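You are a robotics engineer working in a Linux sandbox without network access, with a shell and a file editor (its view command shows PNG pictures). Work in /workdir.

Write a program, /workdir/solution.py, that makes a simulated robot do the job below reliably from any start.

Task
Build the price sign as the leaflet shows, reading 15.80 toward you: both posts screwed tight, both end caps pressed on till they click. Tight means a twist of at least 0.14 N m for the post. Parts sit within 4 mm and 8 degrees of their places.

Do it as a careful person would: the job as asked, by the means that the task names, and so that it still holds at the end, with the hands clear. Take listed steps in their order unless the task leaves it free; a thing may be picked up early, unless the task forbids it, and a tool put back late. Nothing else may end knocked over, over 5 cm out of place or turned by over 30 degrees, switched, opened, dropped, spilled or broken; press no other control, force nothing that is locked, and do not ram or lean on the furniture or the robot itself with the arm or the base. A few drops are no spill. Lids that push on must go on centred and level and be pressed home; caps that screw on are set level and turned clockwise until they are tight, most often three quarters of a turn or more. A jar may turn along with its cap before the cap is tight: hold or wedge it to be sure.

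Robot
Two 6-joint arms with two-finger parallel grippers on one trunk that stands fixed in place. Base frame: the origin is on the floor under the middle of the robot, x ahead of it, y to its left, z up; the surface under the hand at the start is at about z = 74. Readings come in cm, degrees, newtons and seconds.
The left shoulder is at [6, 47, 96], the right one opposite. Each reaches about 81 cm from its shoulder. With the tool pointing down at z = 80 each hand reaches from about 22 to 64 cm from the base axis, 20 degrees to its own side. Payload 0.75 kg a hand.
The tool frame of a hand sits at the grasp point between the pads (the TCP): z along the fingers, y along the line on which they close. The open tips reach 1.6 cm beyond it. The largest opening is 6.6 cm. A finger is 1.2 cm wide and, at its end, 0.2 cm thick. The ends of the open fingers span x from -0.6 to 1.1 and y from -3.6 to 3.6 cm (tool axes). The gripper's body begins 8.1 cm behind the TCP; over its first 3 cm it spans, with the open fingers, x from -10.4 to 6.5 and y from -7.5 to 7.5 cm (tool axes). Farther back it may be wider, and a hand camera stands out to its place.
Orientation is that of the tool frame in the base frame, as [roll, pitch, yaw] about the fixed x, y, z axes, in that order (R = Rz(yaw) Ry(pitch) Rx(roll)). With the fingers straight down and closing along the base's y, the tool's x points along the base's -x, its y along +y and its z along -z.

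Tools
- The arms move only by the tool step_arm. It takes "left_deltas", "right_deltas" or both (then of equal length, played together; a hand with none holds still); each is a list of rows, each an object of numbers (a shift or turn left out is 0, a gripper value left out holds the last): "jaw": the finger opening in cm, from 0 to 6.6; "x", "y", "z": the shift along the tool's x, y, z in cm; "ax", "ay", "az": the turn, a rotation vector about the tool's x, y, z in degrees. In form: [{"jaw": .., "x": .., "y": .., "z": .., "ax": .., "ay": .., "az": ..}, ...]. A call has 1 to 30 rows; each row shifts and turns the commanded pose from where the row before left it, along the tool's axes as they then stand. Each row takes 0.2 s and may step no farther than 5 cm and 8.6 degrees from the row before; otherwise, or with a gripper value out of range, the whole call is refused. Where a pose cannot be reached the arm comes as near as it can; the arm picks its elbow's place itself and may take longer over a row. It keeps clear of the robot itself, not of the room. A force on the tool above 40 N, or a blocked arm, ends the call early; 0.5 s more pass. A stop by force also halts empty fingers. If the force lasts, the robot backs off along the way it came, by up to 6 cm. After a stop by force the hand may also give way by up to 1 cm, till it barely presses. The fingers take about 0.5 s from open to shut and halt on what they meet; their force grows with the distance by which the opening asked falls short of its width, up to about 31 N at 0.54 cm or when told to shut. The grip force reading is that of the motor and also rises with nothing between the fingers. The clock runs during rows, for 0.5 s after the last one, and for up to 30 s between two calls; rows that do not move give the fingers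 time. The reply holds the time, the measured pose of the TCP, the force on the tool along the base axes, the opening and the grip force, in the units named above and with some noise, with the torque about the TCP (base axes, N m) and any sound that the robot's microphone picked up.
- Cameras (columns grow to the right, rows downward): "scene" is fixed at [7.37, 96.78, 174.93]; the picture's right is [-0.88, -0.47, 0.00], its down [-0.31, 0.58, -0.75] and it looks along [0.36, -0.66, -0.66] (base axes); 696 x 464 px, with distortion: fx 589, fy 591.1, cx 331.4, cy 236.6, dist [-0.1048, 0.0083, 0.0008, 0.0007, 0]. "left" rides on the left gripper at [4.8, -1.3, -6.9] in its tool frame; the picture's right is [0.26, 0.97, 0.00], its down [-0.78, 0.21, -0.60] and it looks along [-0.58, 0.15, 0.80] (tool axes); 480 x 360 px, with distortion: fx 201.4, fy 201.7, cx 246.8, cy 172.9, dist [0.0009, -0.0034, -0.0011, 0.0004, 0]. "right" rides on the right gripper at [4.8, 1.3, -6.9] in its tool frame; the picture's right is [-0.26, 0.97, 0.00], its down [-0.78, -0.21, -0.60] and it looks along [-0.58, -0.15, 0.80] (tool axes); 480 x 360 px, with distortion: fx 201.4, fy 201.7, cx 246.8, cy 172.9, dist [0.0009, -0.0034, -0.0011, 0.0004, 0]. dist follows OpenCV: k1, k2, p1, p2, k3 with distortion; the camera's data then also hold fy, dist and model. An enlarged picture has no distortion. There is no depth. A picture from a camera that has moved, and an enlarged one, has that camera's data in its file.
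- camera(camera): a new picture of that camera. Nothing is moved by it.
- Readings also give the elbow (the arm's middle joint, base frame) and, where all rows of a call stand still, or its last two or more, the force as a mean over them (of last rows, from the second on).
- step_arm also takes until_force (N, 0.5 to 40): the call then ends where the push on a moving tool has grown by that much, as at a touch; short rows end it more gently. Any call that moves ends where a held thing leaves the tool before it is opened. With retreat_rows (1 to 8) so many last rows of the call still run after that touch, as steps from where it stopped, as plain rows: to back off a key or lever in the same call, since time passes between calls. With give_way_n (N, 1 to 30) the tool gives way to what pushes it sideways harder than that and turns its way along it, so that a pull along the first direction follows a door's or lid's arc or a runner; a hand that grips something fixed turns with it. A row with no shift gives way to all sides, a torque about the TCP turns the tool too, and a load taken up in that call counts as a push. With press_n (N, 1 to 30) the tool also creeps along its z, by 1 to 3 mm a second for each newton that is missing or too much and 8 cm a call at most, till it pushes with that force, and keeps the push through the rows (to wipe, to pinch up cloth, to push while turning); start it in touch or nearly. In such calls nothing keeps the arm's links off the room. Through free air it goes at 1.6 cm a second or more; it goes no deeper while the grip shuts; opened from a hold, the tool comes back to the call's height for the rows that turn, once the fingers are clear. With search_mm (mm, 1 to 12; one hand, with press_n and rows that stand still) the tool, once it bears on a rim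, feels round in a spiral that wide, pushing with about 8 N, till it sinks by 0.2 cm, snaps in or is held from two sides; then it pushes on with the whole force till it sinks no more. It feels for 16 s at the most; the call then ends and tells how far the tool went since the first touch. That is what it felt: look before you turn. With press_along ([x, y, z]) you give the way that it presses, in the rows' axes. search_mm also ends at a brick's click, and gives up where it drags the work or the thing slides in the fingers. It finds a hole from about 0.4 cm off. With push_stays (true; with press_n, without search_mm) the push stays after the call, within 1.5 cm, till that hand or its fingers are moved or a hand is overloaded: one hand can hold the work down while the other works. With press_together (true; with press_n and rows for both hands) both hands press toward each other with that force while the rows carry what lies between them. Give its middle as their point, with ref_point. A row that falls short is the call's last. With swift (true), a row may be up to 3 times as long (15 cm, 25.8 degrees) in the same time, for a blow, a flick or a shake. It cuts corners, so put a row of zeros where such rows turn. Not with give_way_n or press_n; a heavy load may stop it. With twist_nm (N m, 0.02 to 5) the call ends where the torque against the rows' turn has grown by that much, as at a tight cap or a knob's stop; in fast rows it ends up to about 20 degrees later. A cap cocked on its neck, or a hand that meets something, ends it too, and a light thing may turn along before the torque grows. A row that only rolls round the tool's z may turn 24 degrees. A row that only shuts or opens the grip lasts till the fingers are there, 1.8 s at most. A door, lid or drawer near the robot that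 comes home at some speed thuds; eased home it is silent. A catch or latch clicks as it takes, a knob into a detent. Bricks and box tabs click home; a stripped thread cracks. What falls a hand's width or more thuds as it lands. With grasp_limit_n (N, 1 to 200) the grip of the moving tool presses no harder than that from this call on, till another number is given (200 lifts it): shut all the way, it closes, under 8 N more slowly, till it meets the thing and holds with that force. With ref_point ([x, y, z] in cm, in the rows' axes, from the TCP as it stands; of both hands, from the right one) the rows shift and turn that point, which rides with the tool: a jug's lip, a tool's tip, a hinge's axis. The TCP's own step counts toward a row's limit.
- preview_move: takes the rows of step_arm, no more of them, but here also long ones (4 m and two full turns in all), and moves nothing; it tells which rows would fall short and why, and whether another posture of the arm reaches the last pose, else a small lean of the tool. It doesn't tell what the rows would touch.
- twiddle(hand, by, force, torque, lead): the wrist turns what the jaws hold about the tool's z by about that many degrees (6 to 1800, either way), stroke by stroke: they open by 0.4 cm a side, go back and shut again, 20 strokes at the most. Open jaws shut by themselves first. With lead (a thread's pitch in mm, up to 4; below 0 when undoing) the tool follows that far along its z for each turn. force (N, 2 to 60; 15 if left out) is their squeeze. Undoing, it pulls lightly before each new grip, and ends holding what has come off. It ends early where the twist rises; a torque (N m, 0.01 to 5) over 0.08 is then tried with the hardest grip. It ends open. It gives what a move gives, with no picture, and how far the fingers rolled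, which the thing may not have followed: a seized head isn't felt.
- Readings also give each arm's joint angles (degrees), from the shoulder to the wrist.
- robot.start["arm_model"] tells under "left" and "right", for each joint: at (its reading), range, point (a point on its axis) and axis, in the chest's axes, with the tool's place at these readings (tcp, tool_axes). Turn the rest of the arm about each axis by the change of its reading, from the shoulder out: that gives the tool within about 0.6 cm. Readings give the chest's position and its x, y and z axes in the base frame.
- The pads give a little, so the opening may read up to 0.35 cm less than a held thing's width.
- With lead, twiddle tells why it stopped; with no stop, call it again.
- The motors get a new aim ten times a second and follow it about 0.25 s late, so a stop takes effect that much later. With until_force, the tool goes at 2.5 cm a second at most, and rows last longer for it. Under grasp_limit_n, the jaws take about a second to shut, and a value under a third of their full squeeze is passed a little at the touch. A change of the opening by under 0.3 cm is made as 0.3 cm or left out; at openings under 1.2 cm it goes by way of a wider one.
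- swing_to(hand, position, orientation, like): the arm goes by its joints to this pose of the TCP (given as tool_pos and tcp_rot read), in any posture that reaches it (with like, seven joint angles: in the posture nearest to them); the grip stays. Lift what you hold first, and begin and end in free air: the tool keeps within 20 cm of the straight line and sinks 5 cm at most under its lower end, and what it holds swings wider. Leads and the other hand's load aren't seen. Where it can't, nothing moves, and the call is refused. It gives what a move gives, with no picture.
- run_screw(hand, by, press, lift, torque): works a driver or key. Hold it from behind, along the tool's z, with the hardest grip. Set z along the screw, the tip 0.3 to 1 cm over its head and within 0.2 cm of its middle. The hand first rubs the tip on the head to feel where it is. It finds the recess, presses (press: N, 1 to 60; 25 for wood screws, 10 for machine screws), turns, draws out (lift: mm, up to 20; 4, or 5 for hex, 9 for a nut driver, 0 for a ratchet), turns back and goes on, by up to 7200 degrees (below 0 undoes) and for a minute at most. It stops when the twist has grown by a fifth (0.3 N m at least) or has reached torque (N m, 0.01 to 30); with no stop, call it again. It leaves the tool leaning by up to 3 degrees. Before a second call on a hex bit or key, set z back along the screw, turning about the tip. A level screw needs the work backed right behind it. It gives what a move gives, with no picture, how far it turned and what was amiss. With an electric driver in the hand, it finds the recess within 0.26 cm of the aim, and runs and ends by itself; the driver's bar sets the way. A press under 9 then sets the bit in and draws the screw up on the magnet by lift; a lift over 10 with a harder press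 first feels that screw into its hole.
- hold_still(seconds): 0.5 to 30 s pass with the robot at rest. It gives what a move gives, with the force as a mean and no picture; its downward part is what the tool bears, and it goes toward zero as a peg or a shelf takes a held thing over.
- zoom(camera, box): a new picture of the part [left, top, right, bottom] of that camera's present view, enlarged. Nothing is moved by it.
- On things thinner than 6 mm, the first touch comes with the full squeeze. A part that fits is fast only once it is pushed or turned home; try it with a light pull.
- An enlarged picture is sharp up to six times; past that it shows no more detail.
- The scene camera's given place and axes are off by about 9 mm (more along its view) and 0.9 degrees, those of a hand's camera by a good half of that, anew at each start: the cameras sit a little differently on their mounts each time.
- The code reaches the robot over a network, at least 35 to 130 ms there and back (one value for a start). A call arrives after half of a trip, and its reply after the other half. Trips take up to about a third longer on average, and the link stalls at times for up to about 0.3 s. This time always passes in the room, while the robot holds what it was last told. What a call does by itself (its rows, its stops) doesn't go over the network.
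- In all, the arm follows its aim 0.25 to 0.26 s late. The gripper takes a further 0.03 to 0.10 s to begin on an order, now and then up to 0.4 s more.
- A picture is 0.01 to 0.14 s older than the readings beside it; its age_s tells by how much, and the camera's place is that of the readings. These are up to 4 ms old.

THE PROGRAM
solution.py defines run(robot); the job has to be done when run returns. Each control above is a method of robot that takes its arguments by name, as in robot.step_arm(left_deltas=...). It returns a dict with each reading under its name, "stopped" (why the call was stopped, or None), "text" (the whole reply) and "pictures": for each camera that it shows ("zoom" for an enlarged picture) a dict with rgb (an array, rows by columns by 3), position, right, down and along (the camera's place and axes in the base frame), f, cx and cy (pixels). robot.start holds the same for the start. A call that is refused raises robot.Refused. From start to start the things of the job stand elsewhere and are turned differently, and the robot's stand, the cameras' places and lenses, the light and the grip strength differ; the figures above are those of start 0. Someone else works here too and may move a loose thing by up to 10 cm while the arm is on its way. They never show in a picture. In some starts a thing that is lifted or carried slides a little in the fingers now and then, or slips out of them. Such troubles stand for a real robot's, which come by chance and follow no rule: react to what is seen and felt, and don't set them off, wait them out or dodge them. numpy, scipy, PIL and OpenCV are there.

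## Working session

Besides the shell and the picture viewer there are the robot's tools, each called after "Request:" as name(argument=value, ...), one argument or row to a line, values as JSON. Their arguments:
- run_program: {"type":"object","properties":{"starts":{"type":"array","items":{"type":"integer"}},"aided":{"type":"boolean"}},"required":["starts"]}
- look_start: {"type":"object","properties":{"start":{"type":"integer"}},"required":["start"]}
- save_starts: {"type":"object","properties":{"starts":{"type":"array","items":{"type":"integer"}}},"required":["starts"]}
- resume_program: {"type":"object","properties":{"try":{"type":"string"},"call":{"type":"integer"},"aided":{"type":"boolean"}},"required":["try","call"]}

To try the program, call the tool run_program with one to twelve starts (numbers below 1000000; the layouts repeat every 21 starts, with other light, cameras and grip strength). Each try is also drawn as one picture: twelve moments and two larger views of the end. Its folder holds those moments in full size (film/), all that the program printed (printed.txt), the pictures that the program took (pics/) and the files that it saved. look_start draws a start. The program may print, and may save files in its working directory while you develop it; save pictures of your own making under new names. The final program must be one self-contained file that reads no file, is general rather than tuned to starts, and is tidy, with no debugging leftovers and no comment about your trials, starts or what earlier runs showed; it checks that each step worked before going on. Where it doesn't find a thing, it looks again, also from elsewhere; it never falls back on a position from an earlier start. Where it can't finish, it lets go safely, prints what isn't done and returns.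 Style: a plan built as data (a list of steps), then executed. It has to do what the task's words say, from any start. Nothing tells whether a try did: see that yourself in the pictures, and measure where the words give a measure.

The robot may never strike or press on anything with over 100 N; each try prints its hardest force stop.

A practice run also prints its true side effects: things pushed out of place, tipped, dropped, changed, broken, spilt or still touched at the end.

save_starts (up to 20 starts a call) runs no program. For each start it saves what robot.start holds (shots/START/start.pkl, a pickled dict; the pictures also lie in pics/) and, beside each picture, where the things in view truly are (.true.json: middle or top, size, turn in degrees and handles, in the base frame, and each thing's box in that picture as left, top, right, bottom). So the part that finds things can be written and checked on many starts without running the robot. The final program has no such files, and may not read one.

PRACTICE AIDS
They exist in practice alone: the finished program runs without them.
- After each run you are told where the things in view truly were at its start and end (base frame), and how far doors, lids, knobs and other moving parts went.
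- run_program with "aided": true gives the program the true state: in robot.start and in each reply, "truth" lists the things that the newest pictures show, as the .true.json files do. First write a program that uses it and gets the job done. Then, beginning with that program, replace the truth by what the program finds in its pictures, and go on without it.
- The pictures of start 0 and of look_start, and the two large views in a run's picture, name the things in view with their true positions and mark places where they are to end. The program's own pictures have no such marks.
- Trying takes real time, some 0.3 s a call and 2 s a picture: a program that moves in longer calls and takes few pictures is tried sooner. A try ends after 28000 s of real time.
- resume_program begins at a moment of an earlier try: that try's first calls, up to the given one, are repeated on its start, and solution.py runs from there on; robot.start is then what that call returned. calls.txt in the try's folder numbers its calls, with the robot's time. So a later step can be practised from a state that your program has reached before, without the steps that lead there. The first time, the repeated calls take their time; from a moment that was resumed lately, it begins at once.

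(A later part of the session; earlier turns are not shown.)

```bash
cd /workdir; cat src/i_find.py
```

```text
from h_grasps import *
from scipy.optimize import linear_sum_assignment
# ---------------------------------------------------------------- finding the things

def overhead(view, level, scale):
    """An empty view straight down from a view's place, with scale pixels to the cm on a level over the table.

    Also returns where each of its pixels lies in the given view.
    """
    eye = view.camera.at
    camera = Node('overhead', pose(eye, [[0, 1, 0], [1, 0, 0], [0, 0, -1]]))
    above = View(np.zeros((100 * scale, 160 * scale, 1), np.float32), scale * (eye[2] - level), (eye[1::-1] - (-80, 10)) * scale, camera)
    pixels = np.stack(np.meshgrid(np.arange(above.w), np.arange(above.h)), -1)
    uv, z = view.project(above.on_level(pixels, level))
    return above, np.where(z[..., None] > 1, uv, -9).astype(np.float32), above.on_level(pixels, TABLE)


def stencil(above, pieces, T, origin, size, band):
    """For each colour of the pieces at the pose T: 1 where it should show, and less than 0 in a band round them."""
    labels = np.zeros((size, size), np.uint8)
    for k, (shape, offset) in enumerate(pieces):
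        labels[above.paint(np.zeros_like(labels), shape, T @ offset, origin=origin) > 0] = k + 1
    around = (cv2.dilate(labels, np.ones((2 * band + 1,) * 2)) > 0) & (labels == 0)
    colours = np.array([''] + [shape.colour for shape, _ in pieces])
    return {c: ((colours == c)[labels] - 0.5 * around).astype(np.float32) for c in set(colours[1:]) - {'white'}}


def sightings(view, hidden, on_table, pieces, rests, yaws):
    """Poses on the table in which pieces (shape, offset) cover their colours in a view, the best first."""
    cloud = np.vstack([apply(offset, shape.box) for shape, offset in pieces])
    middle, span = (cloud.min(0) + cloud.max(0)) / 2, np.linalg.norm(np.ptp(cloud, axis=0))
    level, scale = TABLE + apply(rests[0], middle)[2], int(np.clip(50 / span, 1, 5) + 0.5)
    above, uv, ground = overhead(view, level, scale)
    free = view.open_at(uv) & (cv2.remap(hidden, uv, None, cv2.INTER_NEAREST) == 0) & on_table(ground)
    maps = {shape.colour: (2 * cv2.remap(view.colour_map(shape.colour), uv, None, cv2.INTER_LINEAR) - 1) * free for shape, _ in pieces}
    blobs = cv2.GaussianBlur(sum(m.clip(0) for c, m in maps.items() if c != 'white'), (0, 0), span * scale / 6)
    half, reach, band = int((0.6 * span + 2) * scale), int((span / 3 + 1) * scale), max(2, int(0.7 * scale))
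    maps = {c: np.pad(m, half + reach) for c, m in maps.items()}
    free, found = np.pad(free.astype(np.float32), half + reach), []
    for _ in range(10):
        _, strength, _, anchor = cv2.minMaxLoc(blobs)
        if strength < 0.04:
            break
        cv2.circle(blobs, anchor, int(1.3 * reach), 0, -1)
        window = tuple(slice(a, a + 2 * (half + reach) + 1) for a in anchor[::-1])
        for rest, yaw in itertools.product(rests, yaws):
            T = turn(Z, yaw) @ rest
            T = pose((above.on_level(anchor, level) - apply(T, middle)) * (1, 1, 0) + TABLE * Z) @ T
            shown = stencil(above, pieces, T, np.subtract(anchor, half), 2 * half + 1, band)
            _, score, _, at = cv2.minMaxLoc(sum(cv2.matchTemplate(maps[c][window], s, cv2.TM_CCORR) for c, s in shown.items()))
            weights = sum(np.abs(s) for s in shown.values())
            seen = (weights * free[window][at[1]:at[1] + 2 * half + 1, at[0]:at[0] + 2 * half + 1]).sum()
            if score > 0.3 * seen + 0.1 * weights.sum():
                found.append((score, pose(np.r_[np.subtract(at[::-1], reach) / scale, 0]) @ T))
    return [T for _, T in sorted(found, key=lambda sighting: -sighting[0])]


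def try_pose(view, pieces, others, T, spread):
    """Fits pieces (shape, offset) near the pose T with all else held still; returns their mean mark and the pose."""
    belief, root = Belief(), Node('trial', T)
    belief.loosen(belief.add(root, slack()), spread, pose(apply(T, pieces[0][0].middle)))
    bodies = [Node('piece', offset, shape, root) for shape, offset in pieces]
    still = View(view.raw, view.f, view.centre, Node('camera', view.camera.world), view.blind)
    return agreement(fit(belief, still, bodies, bodies + others)), root.T


def distinct(poses, shape, spins, count):
    """The first few of the poses that differ from one another by more than a symmetry."""
    kept, boxes = [], np.array([apply(spin, shape.box) for spin in spins])
    for T in poses:
        gaps = [np.abs(apply(T, boxes) - apply(other, shape.box)).max((1, 2)).min() for other in kept]
        if len(kept) < count and min(gaps, default=np.inf) > 0.8 + 0.05 * shape.span:
            kept.append(T)
    return kept


SIGNS = '0135689.'
FONT = """
...####... .......... ...###.... ..######.. ...#####.. ....###... ...####... ..........
..######.. ....##.... ..######.. ..######.. ...#####.. ..######.. ..######.. ..........
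..##..##.. ....##.... ..#...##.. ..##...... ..##...#.. ..##..##.. ..##..##.. ..........
.###..##.. .....#.... ......##.. ..##...... ..##...... ..##..##.. .##...##.. ..........
.###..###. .....#.... ......##.. ..#####... ..#####... ..##..##.. .###...#.. ..........
.##...###. .....#.... ...####... ..######.. .#######.. ..######.. ..##..###. ..........
.##...###. .....#.... ...#####.. ......##.. .########. ..######.. ..#######. ..........
.###..###. .....#.... .....###.. ......###. .###..###. ..##.###.. ...#####.. ..........
.###..###. .....#.... ......###. ......###. ..##...##. .##...###. ......##.. ..........
..##..##.. .....#.... ......###. ......##.. ..##...##. .###..###. ......##.. ..........
..######.. ....###... .###..##.. .###.###.. ..###.##.. .###..###. ..##.###.. ....###...
...####... ...####... ..######.. ..#####... ...#####.. ..######.. ..#####... ...####...
....##.... ....###... ...####... ...###.... ....##.... ...####... ...###.... ....###...
"""
GLYPHS = {sign: cv2.resize(np.float32([[c == '#' for c in row] for row in FONT.split()[k::len(SIGNS)]]), (60, 78))
          for k, sign in enumerate(SIGNS)}


def legibility(view, T, sign):
    """How well the front of a tile at T shows a sign, up to 1."""
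    x, z = np.meshgrid(np.arange(-1.8, 1.8, 0.05), np.arange(6.0, 1.5, -0.05))
    c = view.sample(view.project(apply(T, np.stack([x, np.full_like(x, -0.5), z], -1)))[0])
    return cv2.matchTemplate(1 - c[..., 1] / (c[..., 0] + 0.02), GLYPHS[sign], cv2.TM_CCOEFF_NORMED).max()


def rearrange(parts, order):
    """Gives each of several like parts the place of another."""
    for part, (T, slot) in zip(parts, [(parts[k].T, parts[k].slot) for k in order]):
        part.T, part.slot = T, slot


LOOKOUTS = [(60, 25), (66, 38), (68, 8), (40, 25), (40, 48), (33, 0), (60, -25), (66, -35), (40, -25), (40, -48)]


class Surveyor(Cell):
    """Knows which things there are, and finds those that are missing."""

    def __init__(self, robot):
        super().__init__(robot)
        self.everything = []
        self.rack, self.base, self.leaflet = (self.enlist(Node(name, shape=shape)) for name, shape in
                                              (('rack', RACK), ('base', BASE), ('leaflet', LEAFLET)))
        self.frame, self.rail = (self.enlist(Part(name, KINDS[name])) for name in ('frame', 'rail'))
        self.stand = self.enlist(Node('card stand', shape=STAND))
        self.card = self.enlist(Part('card', KINDS['card']), self.stand, pose(STAND_TOP * Z), slack((0.1, 0.05, 0), (1.5, 0, 0.3)))
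        self.enlist(Node('flash', shape=FLASH), self.card)
        self.tiles = {sign: self.enlist(Part(f'tile "{sign}"', KINDS['tile']), self.rack, pose((*slot, RACK_TOP)),
                                        slack((0.03, 0.03, 0), (0.5, 0, 0.3))) for sign, slot in zip(SIGNS, RACK_SLOTS)}
        self.posts, self.caps = ([self.enlist(Part(f'{side} {name}', KINDS[name])) for side in ('left', 'right')]
                                 for name in ('post', 'cap'))
        for stud, post in zip(STUDS, self.posts):
            self.enlist(Node('stud', shape=STUD), self.base, pose(stud))
            self.enlist(Node('spigot', shape=SPIGOT), post)

    def enlist(self, node, parent=None, T=np.eye(4), spread=None):
        """Adds a thing that is yet to be found, or one that rides on another, fixed there unless it has a spread."""
        node.T, node.parent = T, parent
        self.everything.append(node)
        if parent is None:
            self.missing.append(node)
        if parent is None or spread is not None:
            self.belief.add(node, slack() if spread is None else spread)
        return node

    def set_missing(self, node, missing):
        self.missing = [body for body in self.everything if (missing if body is node else body in self.missing)]
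        self.things = [body for body in self.everything if not any(body.rides_on(other) for other in self.missing)]

    def lose(self, node):
        """Gives a thing up as missing; it keeps the pose in which it was last believed to be."""
        if self.holder(node):
            self.holder(node).held = None
        self.belief.pin(node, node.world, None, slack())
        self.set_missing(node, True)

    def pieces(self, node):
        return [(body.shape, inv(node.world) @ body.world) for body in self.everything if body.rides_on(node)]

    def guesses(self, node, view):
        """Where a view suggests that a thing lies on the table."""
        shape, loose = node.shape, isinstance(node, Part)
        hidden = np.zeros_like(view.blind)
        for body in self.things:
            if view.shows(body) and not (shape is TILE and body.shape in (RACK, BASE)):
                view.paint(hidden, EASEL if body is self.leaflet else body.shape, body.world, 0.3)
        if view.camera is self.scene:
            self.table.note(view, cv2.dilate(hidden, np.ones((5, 5))))
        pieces = [piece for piece in self.pieces(node) if piece[0] not in (STUD, SPIGOT)]
        yaws = np.arange(*((0, 360) if loose else (-168, -10)), 6 if shape.span > 15 else 15)
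        margin = 0.5 if shape.span > 12 else 2
        return sightings(view, hidden, lambda P: self.table.at(self.table.from_edge, P) > margin, pieces,
                         node.kind.rests if loose else [np.eye(4)], yaws)

    def overlaps(self, shape, T):
        """Whether a shape at T would reach well into a known thing."""
        return any(min(shape.distance(apply(inv(T) @ body.world, body.shape.skin)).min(),
                       body.shape.distance(apply(inv(body.world) @ T, shape.skin)).min()) < -0.65 for body in self.things)

    def examine(self, node, camera, poses, spread, parent=None):
        """Looks closely at a place where a missing thing may have one of the poses; returns whether it is there."""
        shape, pieces, place = node.shape, self.pieces(node), Node('place', pose(apply(poses[0], node.shape.middle)))
        close = self.picture(camera, place.at, 0.55 * shape.span + 3)
        others = [body for body in self.things if close.shows(body)]
        free = np.hypot(spread, self.belief.doubt(place, camera) * (1 - ON_TABLE))

        def merit(trial):
            return trial[0] - 0.12 * (trial[2][2, 2] < 0.9) - (parent is None and self.overlaps(shape, trial[1]))

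        trials = [(*try_pose(close, pieces, others, T, free), T) for T in poses]
        trials += [(*try_pose(close, pieces, others, T, free), guess) for _, T, guess in sorted(trials, key=merit)[-2:]]
        mark, T, guess = max(trials, key=merit)
        log('   examine', node.name, camera.name, apply(T, shape.middle), heading(T).round(), T[2, 2].round(1), np.array([t[0] for t in trials]))
        if mark < (0.5 if node is self.leaflet else 0.6) or parent is None and self.overlaps(shape, T):
            return False
        self.belief.pin(node, T, None, slack(3, 8), place.T)
        self.set_missing(node, False)
        node.mark = mark
        fit(self.belief, close, self.bodies_of(node), others + self.bodies_of(node), search=False)
        self.belief.constrain(node, parent, guess, pose(node.middle), (5 * spread if parent else np.where(spread > 0, np.inf, 0)) + 1e-3)
        self.belief.attach(node, parent)
        return True

    def locate(self, node, view, hints=()):
        """Looks for a missing thing in its seats, at the hinted poses and wherever a view seems to show it."""
        shape, loose = node.shape, isinstance(node, Part)
        for parent, T in node.seats.items() if loose else ():
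            if parent in self.things and self.examine(node, view.camera, [parent.world @ T], slack(0.15, 2), parent):
                return
        spread = slack(2.5, 7) if node is self.leaflet else slack(0.3 + shape.span / 50, 5)
        guesses = np.array(distinct([*hints, *self.guesses(node, view)], shape, node.kind.spins if loose else [np.eye(4)], 40))
        for _ in range(5):
            if not len(guesses):
                return
            near = np.linalg.norm((guesses - guesses[0]) @ np.r_[shape.middle, 1], axis=1) < shape.span / 2
            if self.examine(node, view.camera, guesses[near][:8], spread * ON_TABLE):
                return
            guesses = guesses[~near]

    def search(self, camera):
        """Fits the known things in a camera's view, and looks in it for the missing ones, the large ones first."""
        view = self.picture(camera)
        self.take_in(view)
        for node in list(self.missing):
            earlier = [other.shape for other in self.missing[:self.missing.index(node)]]
            if node.shape not in earlier and (node.shape.span > 12 or all(shape.span < 12 for shape in earlier)):
                self.locate(node, view)

    def overlook(self):
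        """Moves the arms out of the scene camera's way and searches its view."""
        for arm in self.arms:
            self.park(arm)
        self.search(self.scene)

    def inspect(self, part):
        """Makes sure of a lying part from close by and from the side, where its two ends can be told apart.

        After a poor view the better of the two findings is kept, and the part is looked at from elsewhere.
        """
        length = part.world[:3, np.argmax(part.shape.high - part.shape.low)] * (1, 1, 0)
        for again in range(3):
            camera = self.visit(part.middle, 18 + part.shape.span / 3, lambda sights: (
                np.abs(angle(sights, -Z) - 35) + 60 * np.abs(sights @ length) + self.random.uniform(0, 15, len(sights))))
            if camera is None:
                return
            view = self.picture(camera)
            self.take_in(view)
            before, earlier = self.belief.save(), part.mark
            self.lose(part)
            self.locate(part, view, [part.T, about(part.middle, turn(Z, 180)) @ part.T])
            mark = 0.0 if part in self.missing else part.mark
            if mark > 0.8 or not mark and (again or earlier < 0.85):
                return
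            if mark < earlier:
                self.belief.restore(before)
                self.set_missing(part, False)

    def survey(self):
        """Looks for the missing things from the scene camera, and then with the hands from all over the table."""
        points = [(*node.middle[:2], TABLE + 3) for node in self.missing if node.at.any()] + [(*xy, TABLE + 3) for xy in LOOKOUTS]
        for point in [None, *points, None]:
            before = list(self.missing)
            if not before:
                return
            if point is None:
                self.overlook()
            elif camera := self.visit(np.array(point), 32):
                self.search(camera)
            for node in before:
                if node not in self.missing and isinstance(node, Part) and node.parent is None:
                    self.inspect(node)
        if self.leaflet in self.missing:
            self.everything.remove(self.leaflet)
            self.set_missing(self.leaflet, False)
        if self.missing:
            raise Trouble('not found: ' + ', '.join(node.name for node in self.missing))

    def sight_table(self):
        """Finds the large things with the scene camera, so that the arms have landmarks."""
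        for arm in self.arms:
            arm.anchor()
        self.overlook()
        if self.rack in self.missing and self.base in self.missing:
            raise Trouble('neither the base nor the rack is seen')

    def take_stock(self):
        """Makes sure of each loose part, finds the rest, and tells the left ones from the right ones."""
        for part in sorted(self.things, key=lambda body: body.at[1]):
            if isinstance(part, Part) and part.parent is None:
                self.inspect(part)
        self.survey()
        for pair in (self.posts, self.caps):
            rearrange(pair, np.argsort([-part.at[1] for part in pair]))

    def read_tiles(self):
        """Reads the tiles in the rack, from close by if the scene camera doesn't show them well."""
        tiles, point, front = list(self.tiles.values()), self.rack.middle + 2 * Z, self.rack.world[:3, 1]
        for arm in self.arms:
            self.park(arm)
        for distance in (None, 26, 22):
            camera = distance and self.visit(point, distance, lambda sights: 2 * angle(sights, front - Z)) or self.scene
            view = self.picture(camera, point, 13)
            self.take_in(view)
            scores = np.array([[legibility(view, tile.world, sign) for tile in tiles] for sign in SIGNS])
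            signs, order = linear_sum_assignment(-scores)
            log('   read', order, scores[signs, order])
            if scores[signs, order].min() > 0.65:
                rearrange(tiles, order)
                for part in [*tiles, self.card]:
                    part.seats[part.parent] = part.T
                return
        raise Trouble('the tiles cannot be read')
```

```bash
cd /workdir; cat src/g_cell.py; cat src/k_job.py
```

```text
from f_arm import *
from scipy.sparse.csgraph import shortest_path
# ---------------------------------------------------------------- the workplace: looking and finding a way

ON_TABLE = np.array([1, 1, 0, 0, 0, 1])
FOLDED = np.array([(waist, -45.0, 140, 0, 70, 0) for waist in range(-90, 31, 15)])
SWAY = np.array([1, 1, 0.8, 0.4, 0.4, 0.25])  # how far each joint carries the hand, against the first
SIGHT = unit((0, -0.42, 1))  # a direction in which a hand's camera sees past the fingers


def agreement(marks):
    """The mean of the bodies' marks, in which large bodies count more."""
    sizes = [body.shape.span for body in marks]
    return np.dot(list(marks.values()), sizes) / (sum(sizes) + 1e-9)


def out_of_sight(chain, eye):
    """The folded posture in which an arm hides least of the table's middle from an eye."""
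    upper, fore, wrist, tool = (T[:, :3, 3] for T in chain.frames(FOLDED))
    P = np.concatenate([np.linspace(a, b, 8) for a, b in ((upper, fore), (fore, wrist), (wrist, tool))])
    scale = (eye[2] - TABLE) / np.maximum(eye[2] - P[..., 2], 8)
    shadow = eye[:2] + (P - eye)[..., :2] * scale[..., None]
    outside = np.linalg.norm(np.maximum(np.abs(shadow - (50, 5)) - (20, 35), 0), axis=2)
    return FOLDED[np.argmin((scale * np.exp(-outside / (6 * scale))).sum(0) + np.abs(FOLDED[:, 0] + 30) / 100)]


def shortest_way(stops, free):
    """The indices of the postures on the shortest way from the first to the second along which all is free."""
    spans = np.linalg.norm((stops[:, None] - stops) * SWAY, axis=2)
    lengths, checked = spans + 5, set()
    while (before := shortest_path(lengths, indices=0, return_predecessors=True)[1])[1] >= 0:
        way = [1]
        while way[0]:
            way.insert(0, before[way[0]])
        legs = set(zip(way, way[1:])) - checked
        if not legs:
            return way
        checked |= legs
        for a, b in legs:
            if not free(np.linspace(stops[a], stops[b], int(spans[a, b] / 1.2) + 3)):
                lengths[a, b] = lengths[b, a] = 0
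    return None


class TableMap:
    """A plan of the table in squares of half a cm, with each square's distance from the table's edge."""

    def __init__(self):
        self.points = np.stack(np.meshgrid(np.arange(10, 110, 0.5), np.arange(-80, 80, 0.5), TABLE, indexing='ij'), -1)[:, :, 0]
        self.from_edge = np.zeros(self.points.shape[:2], np.float32)

    def squares(self, P):
        return ((P[..., :2] - self.points[0, 0, :2]) * 2).round().astype(np.int32).clip(0, np.subtract(self.from_edge.shape, 1))

    def at(self, values, P):
        return values[tuple(np.moveaxis(self.squares(P), -1, 0))]

    def note(self, view, hidden):
        """Takes the table's outline from a view in which things hide part of it."""
        uv = view.project(self.points)[0].astype(np.float32)
        c, covered = view.sample(uv), cv2.remap(hidden, uv, None, cv2.INTER_NEAREST) > 0
        bare = np.uint8(view.open_at(uv) & ~covered & (c.min(2) > 0.6) & (c.min(2) > 0.8 * c.max(2)))
        bare = cv2.morphologyEx(bare, cv2.MORPH_OPEN, np.ones((7, 7)))
        labels = cv2.connectedComponents(bare | cv2.dilate(np.uint8(covered), np.ones((7, 7))))[1] * bare
        in_front = (np.abs(self.points[..., :2] - (50, 0)) < (20, 40)).all(2)
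        table = np.uint8(np.isin(labels, labels[in_front & (labels > 0)]))
        cv2.fillConvexPoly(table, cv2.convexHull(cv2.findNonZero(table)), 1)
        self.from_edge = cv2.distanceTransform(np.pad(table, 1), cv2.DIST_L2, 5)[1:-1, 1:-1] / 2

    def from_outlines(self, clouds):
        """The distance of each square from the nearest of these clouds of points, seen from above."""
        free = np.ones(self.from_edge.shape, np.uint8)
        for cloud in clouds:
            cv2.fillConvexPoly(free, cv2.convexHull(self.squares(cloud)[:, ::-1].copy()), 0)
        return cv2.distanceTransform(free, cv2.DIST_L2, 5) / 2


class Cell:
    """The robot and the things on the table."""

    def __init__(self, robot):
        self.robot, self.belief, self.table = robot, Belief(), TableMap()
        self.things, self.missing = [], []
        self.lenses = robot.start['pictures']
        self.scene = self.belief.add(Node('scene', camera_pose(self.lenses['scene'])), slack((0.7, 0.7, 1.2), 0.9))
        self.arms = self.left, self.right = [Arm(robot, self.belief, side) for side in ('left', 'right')]
        self.rests = {arm: out_of_sight(arm.chain, self.scene.at) for arm in self.arms}
        self.trunk = Node('trunk', shape=TRUNK)
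        self.random = np.random.default_rng(0)

    def other(self, arm):
        return self.right if arm is self.left else self.left

    def holder(self, part):
        return next((arm for arm in self.arms if arm.held is part), None)

    def bodies_of(self, *nodes):
        return [body for body in self.things if any(body.rides_on(node) for node in nodes)]

    def picture(self, camera, point=None, radius=0.0, fingers_hide=True):
        """A view from a camera: all of it, or enlarged to so many cm round a point."""
        lens = self.lenses[camera.name]
        size = np.array(lens['rgb'].shape[1::-1], float)
        middle, half = size / 2, size / 2
        if point is not None:
            p = apply(inv(camera.world), point)
            ray = p[:2] / max(p[2], 1)
            middle = lens['f'] * ray * (1 + lens['dist'][0] * (ray @ ray)) + (lens['cx'], lens['cy'])
            half = half * np.clip(radius * lens['f'] / max(p[2], 1) / half[1], 1 / 6, 1)
            middle = middle.clip(half, size - half)
        box = np.r_[middle - half, middle + half].tolist()
        shot = self.robot.zoom(camera=camera.name, box=box)['pictures']['zoom']
        view = View(shot['rgb'] / table_colour(shot['rgb']), shot['f'], (shot['cx'], shot['cy']), camera)
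        for arm in self.arms:
            own = camera is arm.camera
            for body in (arm.fingers if fingers_hide else ()) if own else arm.bodies:
                if view.shows(body):
                    view.paint(view.blind, body.shape, body.world, 0.1 if own else 0.8)
        return view

    def outlines(self, but):
        return [apply(body.world, body.shape.skin) for body in self.things if not body.rides_on(but)]

    def match(self, view):
        """Fits the things in a view; returns how well each agrees. Those that don't are left out of the fit."""
        bodies, before = [body for body in self.things if view.shows(body)], self.belief.save()
        marks = fit(self.belief, view, bodies, bodies)
        if any(mark < 0.4 for mark in marks.values()):
            self.belief.restore(before)
            trusted = [body for body, mark in marks.items() if mark >= 0.4]
            if 2 * len(trusted) >= len(marks):
                marks.update(fit(self.belief, view, trusted, bodies))
        return marks

    def take_in(self, view):
        """Matches a view, and once more with fresh doubts about the camera and the things if it agrees badly."""
        before, marks = self.belief.save(), self.match(view)
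        if len(marks) > 2 and agreement(marks) < 0.6:
            kept = self.belief.save()
            self.belief.restore(before)
            self.belief.loosen(view.camera, slack(0.5, 0.5) if view.camera is self.scene else slack(0.05, 0.2))
            for arm in self.arms:
                self.belief.loosen(arm.linkage, np.repeat((0.8, 0), 6) * (view.camera is arm.camera))
            for body in self.things:
                if body.parent is None:
                    self.belief.loosen(body, slack(0.3, 0.7) * ON_TABLE, pose(body.middle))
            second = self.match(view)
            log('   DOUBT', agreement(marks), agreement(second))
            if agreement(second) > max(agreement(marks) + 0.15, 0.65):
                return second
            self.belief.restore(kept)
        return marks

    def look(self, camera, point=None, radius=0.0):
        return self.take_in(self.picture(camera, point, radius))

    def clearance(self, arm, q, jaw, load=None, skip=(), tips=1.0, hand=ROOMY_HAND):
        """For each posture, the least gap of the arm (and of load, points in the tool's frame) to anything.

        The gaps of the fingers' ends, which have to come close, count tips times.
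        """
        q = np.atleast_2d(q)
        upper, fore, tool = arm.frames(q)
        if load is not None:
            hand = np.vstack([hand, np.c_[load, np.tile((0.2, 0), (len(load), 1))]])
        limb = np.linspace(6, 30, 7)[:, None] * Z
        P = np.concatenate([points @ T[:, :3, :3].transpose(0, 2, 1) + T[:, None, :3, 3]
                            for T, points in ((tool, hand_spheres(jaw, hand)[..., :3]), (fore, limb))], 1)
        radii = np.r_[hand[:, 3], np.full(len(limb), 4.0)] + arm.margin
        weights = np.r_[np.where(hand[:, 2] > -2, tips, 1.0), np.ones(len(limb))]
        floor = TABLE + max((max(body.shape.high[2], 7.0) for body in self.missing), default=0.0)
        gaps = ((P[..., 2] - radii - floor) * weights).min(1)
        low, high = (P - radii[:, None]).min(1) - 3, (P + radii[:, None]).max(1) + 3
        for body in self.things + self.other(arm).bodies + [arm.limbs[2], self.trunk]:
            if body.rides_on(arm.tool) or any(body.rides_on(node) for node in skip):
                continue
            W, shape = body.world, body.shape
            corners = apply(W, shape.box)
            near = np.flatnonzero((low < corners.max(0)).all(1) & (high > corners.min(0)).all(1))
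            local = apply(inv(W), P[near])
            i, j = np.nonzero((np.abs(local - shape.middle) - (shape.high - shape.middle)).max(2) < radii + 3)
            if len(i):
                np.minimum.at(gaps, near[i], (shape.distance(local[i, j]) - radii[j]) * weights[j])
        return np.minimum(gaps, 3.0)

    def load_of(self, arm):
        if arm.held is None:
            return None
        return apply(inv(arm.tool.world) @ arm.held.world, arm.held.shape.skin)

    def route(self, arm, goal, jaw):
        """Joint waypoints to a posture that keep clear of everything."""
        load = self.load_of(arm)
        ends = np.array([arm.q, goal])
        least = np.minimum(self.clearance(arm, ends, jaw, load) - 0.25, 1.5)
        mixed = [arm.q + (goal - arm.q) * share for share in (0, 0.5, 1)]
        stops = [q + (0, -up, bend, 0, 0, 0) for q in mixed for up, bend in ((6, 0), (14, 0), (25, 10), (45, 30))]
        stops += [mixed[k % 3] + (0, -25, 15, 0, 0, 0) + self.random.normal(size=6) * (20, 15, 20, 30, 25, 50) for k in range(40)]
        stops = np.clip(stops, LEAST, MOST)
        straight = arm.solve(np.array([moved for T in arm.frames(ends)[2] for h in (3, 7)
                                       for moved in (pose(h * Z) @ T, T @ pose(-h * Z))]))
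        stops = np.vstack([ends, straight[joint_room(straight) > -3], stops[self.clearance(arm, stops, jaw, load) > 2]])
        for steepness in (0.15, 0.03):
            def free(qs):
                away = np.linalg.norm((qs[:, None] - ends) * SWAY, axis=2)
                return (self.clearance(arm, qs, jaw, load) > np.minimum((least + steepness * away).min(1), 1.5)).all()

            if way := shortest_way(stops, free):
                return stops[way[1:]]
        raise Trouble(f'the {arm.side} arm finds no free way')

    def go(self, arm, goal, jaw=None):
        """Takes an arm to a posture; jaw is the opening to take on the way."""
        waypoints = self.route(arm, goal, arm.jaw if jaw is None else max(arm.jaw, jaw))
        arm.follow(waypoints, 3.5 if arm.held is None else 2.5, jaw)

    def park(self, arm):
        if np.abs(arm.q - self.rests[arm]).max() > 5:
            self.go(arm, self.rests[arm])

    def vantages(self, arm, point, distance):
        """Postures from which an arm's camera has a free view of a point, the tool's lean and the line of sight."""
        out = point - arm.chain.shoulder
        lean, side, roll = np.array(list(itertools.product(range(-10, 70, 10), (-20, 0, 20), range(0, 360, 30))), float).T
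        R = turn(Z, np.degrees(np.arctan2(out[1], out[0]))) @ turn(Y, -lean) @ turn(X, side) @ turn(Z, roll) @ DOWN
        eye = R @ arm.camera.T
        sight = distance * eye[:, :3, :3] @ SIGHT
        q = arm.solve(pose(point - eye[:, :3, 3] - sight) @ R)
        good = joint_room(q) > 4
        for body in self.things:
            back = inv(body.world)
            good &= ~(np.abs(body.shape.first_hit(apply(back, point), -sight @ back[:3, :3].T) * distance - 13) < 10)
        good[good] = self.clearance(arm, q[good], OPEN, skip=self.other(arm).bodies) > 2
        return q[good], np.hypot(lean, side)[good], unit(sight[good])

    def visit(self, point, distance, drawback=lambda sights: 0):
        """Brings a free hand's camera to look at a point, along a line with little drawback; returns the camera."""
        options = []
        for arm in self.arms:
            if arm.held is None:
                q, lean, sights = self.vantages(arm, point, distance)
                costs = drawback(sights) + 0.5 * lean + 0.15 * np.abs(q - arm.q).max(1) + self.random.uniform(0, 8, len(q))
                options += zip(costs, itertools.repeat(arm), q)
        if not options:
            return None
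        _, arm, q = min(options, key=lambda option: option[0])
        self.park(self.other(arm))
        self.go(arm, q, OPEN)
        return arm.camera
from j_skills import *
# ---------------------------------------------------------------- the job

PRICE, PITCH = '15.80', 0.125
Step = namedtuple('Step', 'title action arguments', defaults=[()])


class Builder(Handler):
    """The steps of the job."""

    def lane(self):
        """The part of the table over which the base has yet to slide, and where the sign is built."""
        return [np.vstack([apply(T, BASE.skin) for T in (self.base.world, WORK)])]

    def in_lane(self, part):
        P = apply(part.world, part.shape.skin)
        return self.holder(part) or part.parent is None and self.table.at(self.table.from_outlines(self.lane()), P).min() < berth(P)

    def stage(self, part, end, clear):
        """Moves a part over the table until one move takes it to one of the grasps end; returns that move."""
        for _ in range(6):
            start = grasps_now(self, part)
            if start is None:
                self.pick(part, tight_move(self, part))
                continue
            direct, in_way = best_move(self, part.kind, start, end), clear and self.in_lane(part)
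            if direct.cost < 8 and not in_way:
                return direct
            cost, spot, move = best_stop(self, part, start, end, self.lane() if clear else [])
            if direct.cost <= cost and np.isfinite(direct.cost) and not in_way:
                return direct
            if move is None:
                break
            self.pick(part, move)
            self.put(move.arm, spot @ move.spin)
        raise Trouble(f'no way is found to bring the {part.name} to its place')

    def make_ready(self, part, T, urgency):
        """Clears a part out of the base's lane, to where it can be taken to the pose T on the base.

        A part that is hemmed in waits for a later, more urgent round, as there may be more room by then.
        """
        if part.ready or urgency + bool(self.in_lane(part)) < 2 and grasps_now(self, part) is None:
            return
        self.stage(part, fitting_grasps(self, part, WORK @ T, crowded=False), True)
        part.ready = True

    def pull(self, arm, stud, tool, shift):
        """Pinches a stud and draws it along, the command leading by as much as the arm gives."""
        base = self.base
        tool = inv(base.world) @ tool
        self.park(self.other(arm))
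        self.go(arm, arm.solve(base.world @ tool @ pose(-BACK_OFF * Z)), STUD_OPENING)
        self.check_lying(arm, base)
        arm.glide(base.world @ tool @ pose(-1.8 * Z))
        self.check_lying(arm, base, apply(base.world, stud), 6)
        arm.glide(base.world @ tool)
        arm.settle(base.world @ tool, 0.15, 0.1)
        arm.grip(0)
        start, gripped, count = base.world, arm.tool.world, int(np.linalg.norm(shift) / 3.5) + 1
        out = (gripped[:3, 3] - arm.chain.shoulder) * (1, 1, 0)
        radial, sideways = unit(shift) @ unit(out), np.cross(Z, out) / 32
        lead = (unit(shift) @ sideways) * sideways + radial * (1.1 * unit(out) + 0.5 * Z) + 0.1 * Z
        moved = np.zeros(3)
        try:
            for goal in np.arange(1, count + 1)[:, None] / count * shift:
                if 0.45 < arm.jaw < 1.3:
                    arm.glide(pose(goal + lead) @ gripped, 0.4)
                    moved = arm.tool.at - gripped[:3, 3]
                    lead = np.clip(lead + 0.7 * (goal - moved), (-5, -5, -0.8), (5, 5, 0.6))
                    log('   drag', moved - goal, lead, arm.force, arm.jaw)
        except Trouble:
            moved = arm.tool.at - gripped[:3, 3]
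        base.T = towed(start, stud, moved * (1, 1, 0))[-1]
        self.belief.loosen(base, slack(0.3, 2.0) * ON_TABLE)
        arm.anchor()
        self.withdraw(arm, STUD_OPENING)
        predicted = base.world  # dev
        self.confirm(self.picture(self.scene, base.middle, 20), base, slack(0.3, 2.0) * ON_TABLE)
        self.check_lying(arm, base)
        log('  pull', arm.side, stud[0], shift, 'pred err', twist(inv(predicted) @ base.world) * [1, 1, 1, 57, 57, 57], base.at, heading(base.world))

    def draw_base(self):
        failed = []
        for pulls in range(14):
            distance, turned = apart(self.base.world, WORK)
            if distance < 2 + pulls / 6 and turned < 3 + pulls / 3:
                return
            before, (arm, stud, tool, shift) = self.base.world, next_pull(self, self.base, failed)
            self.pull(arm, stud, tool, shift)
            failed = failed + [(arm, stud[0])] if apart(before, self.base.world)[0] < 0.5 else []
        raise Trouble('the base could not be drawn within reach')

    def seat(self, part, place):
        """Fetches a part and lowers it into its place; returns the arm and the pose that the part has there."""
        move = self.stage(part, fitting_grasps(self, part, place.parent.world @ place.T), False)
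        self.pick(part, move)
        part.seats[place.parent] = place.T
        self.lower(move.arm, place, move.spin)
        return move.arm, place.T @ move.spin

    @staticmethod
    def sits(part, place):
        return (part.parent is place.parent and np.linalg.norm(part.T[:3, 3] - place.T[:3, 3]) < 0.3 + place.rest
                and angle(part.T[:3, 2], Z) < 5)

    def insert(self, part, place):
        if not self.sits(part, place):
            arm, T = self.seat(part, place)
            self.let_go(arm, place.parent.world @ T, place.parent, slack((0.1, 0.05, 0.03 + place.rest), (1, 0.2, 0.3)))
            log('   sits', twist(inv(T) @ part.T) * [1, 1, 1, 57, 57, 57])
        if not self.sits(part, place):
            raise Trouble(f'the {part.name} does not sit in its place')

    def stroke(self, arm, post, squeeze, count, resisted):
        """Grips a post on its stud and turns it by up to count times 30 degrees; returns whether it resisted."""
        arm.grip(0, grasp_limit_n=squeeze)
        rise, twists = post.T[2, 3] - BASE_TOP, [0.0, 0.0]
        while len(twists) < count + 2 and arm.jaw > 2 and not (rise < 0.12 and min(twists[-2:]) > resisted):
            reply = arm.step([{'az': 15, 'z': PITCH / 24}] * 2)
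            twists.append(reply[arm.side + '_torque'][2])
            rise -= PITCH / 12
        log('   stroke h %.2f' % (post.T[2, 3] - BASE_TOP), arm.jaw, twists[2:], arm.q[5].round(), arm.force)
        arm.grip(3.6, grasp_limit_n=200)
        post.T = pose((BASE_TOP + max(rise, 0) - post.T[2, 3]) * Z) @ post.T
        return min(twists[-2:]) > resisted

    def wind_back(self, arm, post):
        """Centres the open fingers on a post with the wrist wound back; returns how high the post stands."""
        arm.anchor()
        q = arm.solve(pose(post.at + 7.6 * Z) @ turn(Z, np.arange(0, 360, 5.0)) @ DOWN)
        q = q[np.abs(q[:, 5] - 155 * arm.chain.sign).argmin()]
        arm.follow([q])
        if self.confirm(self.picture(arm.camera), post, slack((0, 0, 0.1))) < 0.35:
            raise Lost(post)
        arm.settle(pose(post.at + 7.6 * Z, arm.frames(q)[2][:3, :3]), 0.1, 0.2)
        return post.T[2, 3] - BASE_TOP

    def set_on_stud(self, post, place):
        """Leaves an open hand round the top of a post that stands on its stud; returns the arm."""
        if self.sits(post, place):
            grasps = fitting_grasps(self, post, post.world)
            move = best_move(self, post.kind, grasps, grasps)
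            self.reach(post, move)
            return move.arm
        arm, T = self.seat(post, place)
        seat, arm.held = place.parent.world @ T, None
        self.belief.attach(post, place.parent)
        self.belief.loosen(post, slack(0.3, 3))
        self.belief.constrain(post, place.parent, seat, seat, slack((0.02, 0.02, np.inf), (0.3, 0.3, np.inf)))
        arm.grip(3.6)
        return arm

    def screw(self, post, place):
        """Turns a post on its stud until it is down and the fingers slip on it in a firm grip."""
        arm, snug = self.set_on_stud(post, place), False
        for _ in range(12):
            height = self.wind_back(arm, post)
            if snug and height < 0.15 and self.stroke(arm, post, 22, 3, 0.2):
                arm.anchor()
                return self.withdraw(arm, 3.6)
            snug = snug and height < 0.15 or self.stroke(arm, post, 15, 10, 0.16) or height < 0.06
        raise Trouble(f'the {post.name} does not come tight')

    def press_on(self, cap, place):
        """Sets a cap on its pin and presses on it with the shut fingertips until it clicks."""
        self.insert(cap, place)

        def over(height, rolls=0.0):
            return pose(cap.at + (CAP.high[2] + height) * Z) @ turn(Z, rolls) @ DOWN @ pose(-TIP)

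        options = []
        for arm in self.arms:
            rolls = np.arange(0, 360, 15.0)
            q = arm.solve(over(BACK_OFF, rolls))
            good = (joint_room(q) > 3) & (joint_room(arm.solve(over(0, rolls))) > 3)
            options += zip(np.linalg.norm((q[good] - arm.q) * SWAY, axis=1) - q[good, 2], itertools.repeat(arm), rolls[good])
        if not options:
            raise Trouble(f'the {cap.name} is out of reach')
        _, arm, roll = min(options, key=lambda option: option[0])
        self.park(self.other(arm))
        self.go(arm, arm.solve(over(BACK_OFF, roll)), 3.0)
        arm.glide(over(1.5, roll))
        self.check_lying(arm, cap, cap.middle, 5)
        arm.grip(0)
        arm.settle(over(0.6, roll), 0.08, 0.2)
        arm.sink(over(-0.8, roll), 32)
        arm.glide(over(BACK_OFF, roll))
        if sum(arm.clicks for arm in self.arms) <= self.caps.index(cap):
            raise Trouble(f'the {cap.name} did not click')

    def review(self, jobs):
        """Makes sure, with the hands clear, that every part is still in its place."""
        self.stand_clear()
        marks = self.look(self.scene, self.frame.middle, 22)
        amiss = [part.name for part, place in jobs if marks.get(part, 1) < 0.3 or not self.sits(part, place)]
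        if amiss:
            raise Trouble('not seen in place: ' + ', '.join(amiss))

    def plan(self):
        base, frame = self.base, self.frame
        posts = [(part, Place(base, pose(stud), 1.1, 0.5)) for part, stud in zip(self.posts, STUDS)]
        framing = frame, Place(base, pose((BASE_TOP + POST_TOP) * Z), 1.6)
        tiles = [(self.tiles[sign], Place(frame, pose((x, 0, BEAM_TOP)), 1.4)) for sign, x in zip(PRICE, SLOT_X)]
        railing = self.rail, Place(frame, pose(UPRIGHT_TOP * Z), 2.6)
        caps = [(part, Place(frame, pose((s * PIN_X, 0, UPRIGHT_TOP + RAIL_TOP)), 1.2, 0.27)) for part, s in zip(self.caps, (-1, 1))]
        offer = self.card, Place(frame, pose((UPRIGHT_TOP + RAIL_TOP) * Z), 1.4)
        loose = [(part, place.T if place.parent is base else framing[1].T @ place.T) for part, place in [*caps, *posts, framing, railing]]
        readying = [[Step(f'lay the {part.name} ready', self.make_ready, (part, T, urgency)) for part, T in loose] for urgency in range(3)]
        return [Step('find the large things', self.sight_table),
                *(Step(f'calibrate the {arm.side} arm', self.calibrate, (arm,)) for arm in self.arms),
                Step('find all parts', self.take_stock),
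                Step('read the tiles', self.read_tiles),
                *readying[0],
                *readying[1],
                Step('draw the base within reach', self.draw_base),
                *readying[2],
                *(Step(f'screw the {job[0].name} tight', self.screw, job) for job in posts),
                *(Step(f'seat the {job[0].name}', self.insert, job) for job in [framing, *tiles, railing]),
                *(Step(f'press the {job[0].name} on', self.press_on, job) for job in caps),
                Step('seat the card', self.insert, offer),
                Step('check the finished sign', self.review, ([*posts, framing, *tiles, railing, *caps, offer],))]

    def attempt(self, step, tries=7, search=True):
        """Carries out a step, anew after any trouble and a search for what is missing; returns whether it worked."""
        last = None
        for _ in range(tries):
            try:
                if last is not None:
                    self.recover(last)
                if last is not None and search:
                    self.survey()
                step.action(*step.arguments)
                return True
            except (Trouble, self.robot.Refused) as trouble:
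                print(f'Trying to {step.title}: {trouble}')
                log('!! TROUBLE', step.title, ':', str(trouble)[:200])
                last = trouble
        return False


def run(robot):
    builder = Builder(robot)
    plan = builder.plan()
    done = list(itertools.takewhile(builder.attempt, plan))
    if len(done) == len(plan):
        print('The sign is built.')
    else:
        print('Not done:', '; '.join(dict.fromkeys(step.title for step in plan[len(done):])))
        builder.attempt(Step('let go and stand clear', builder.stand_clear), 4, search=False)
```

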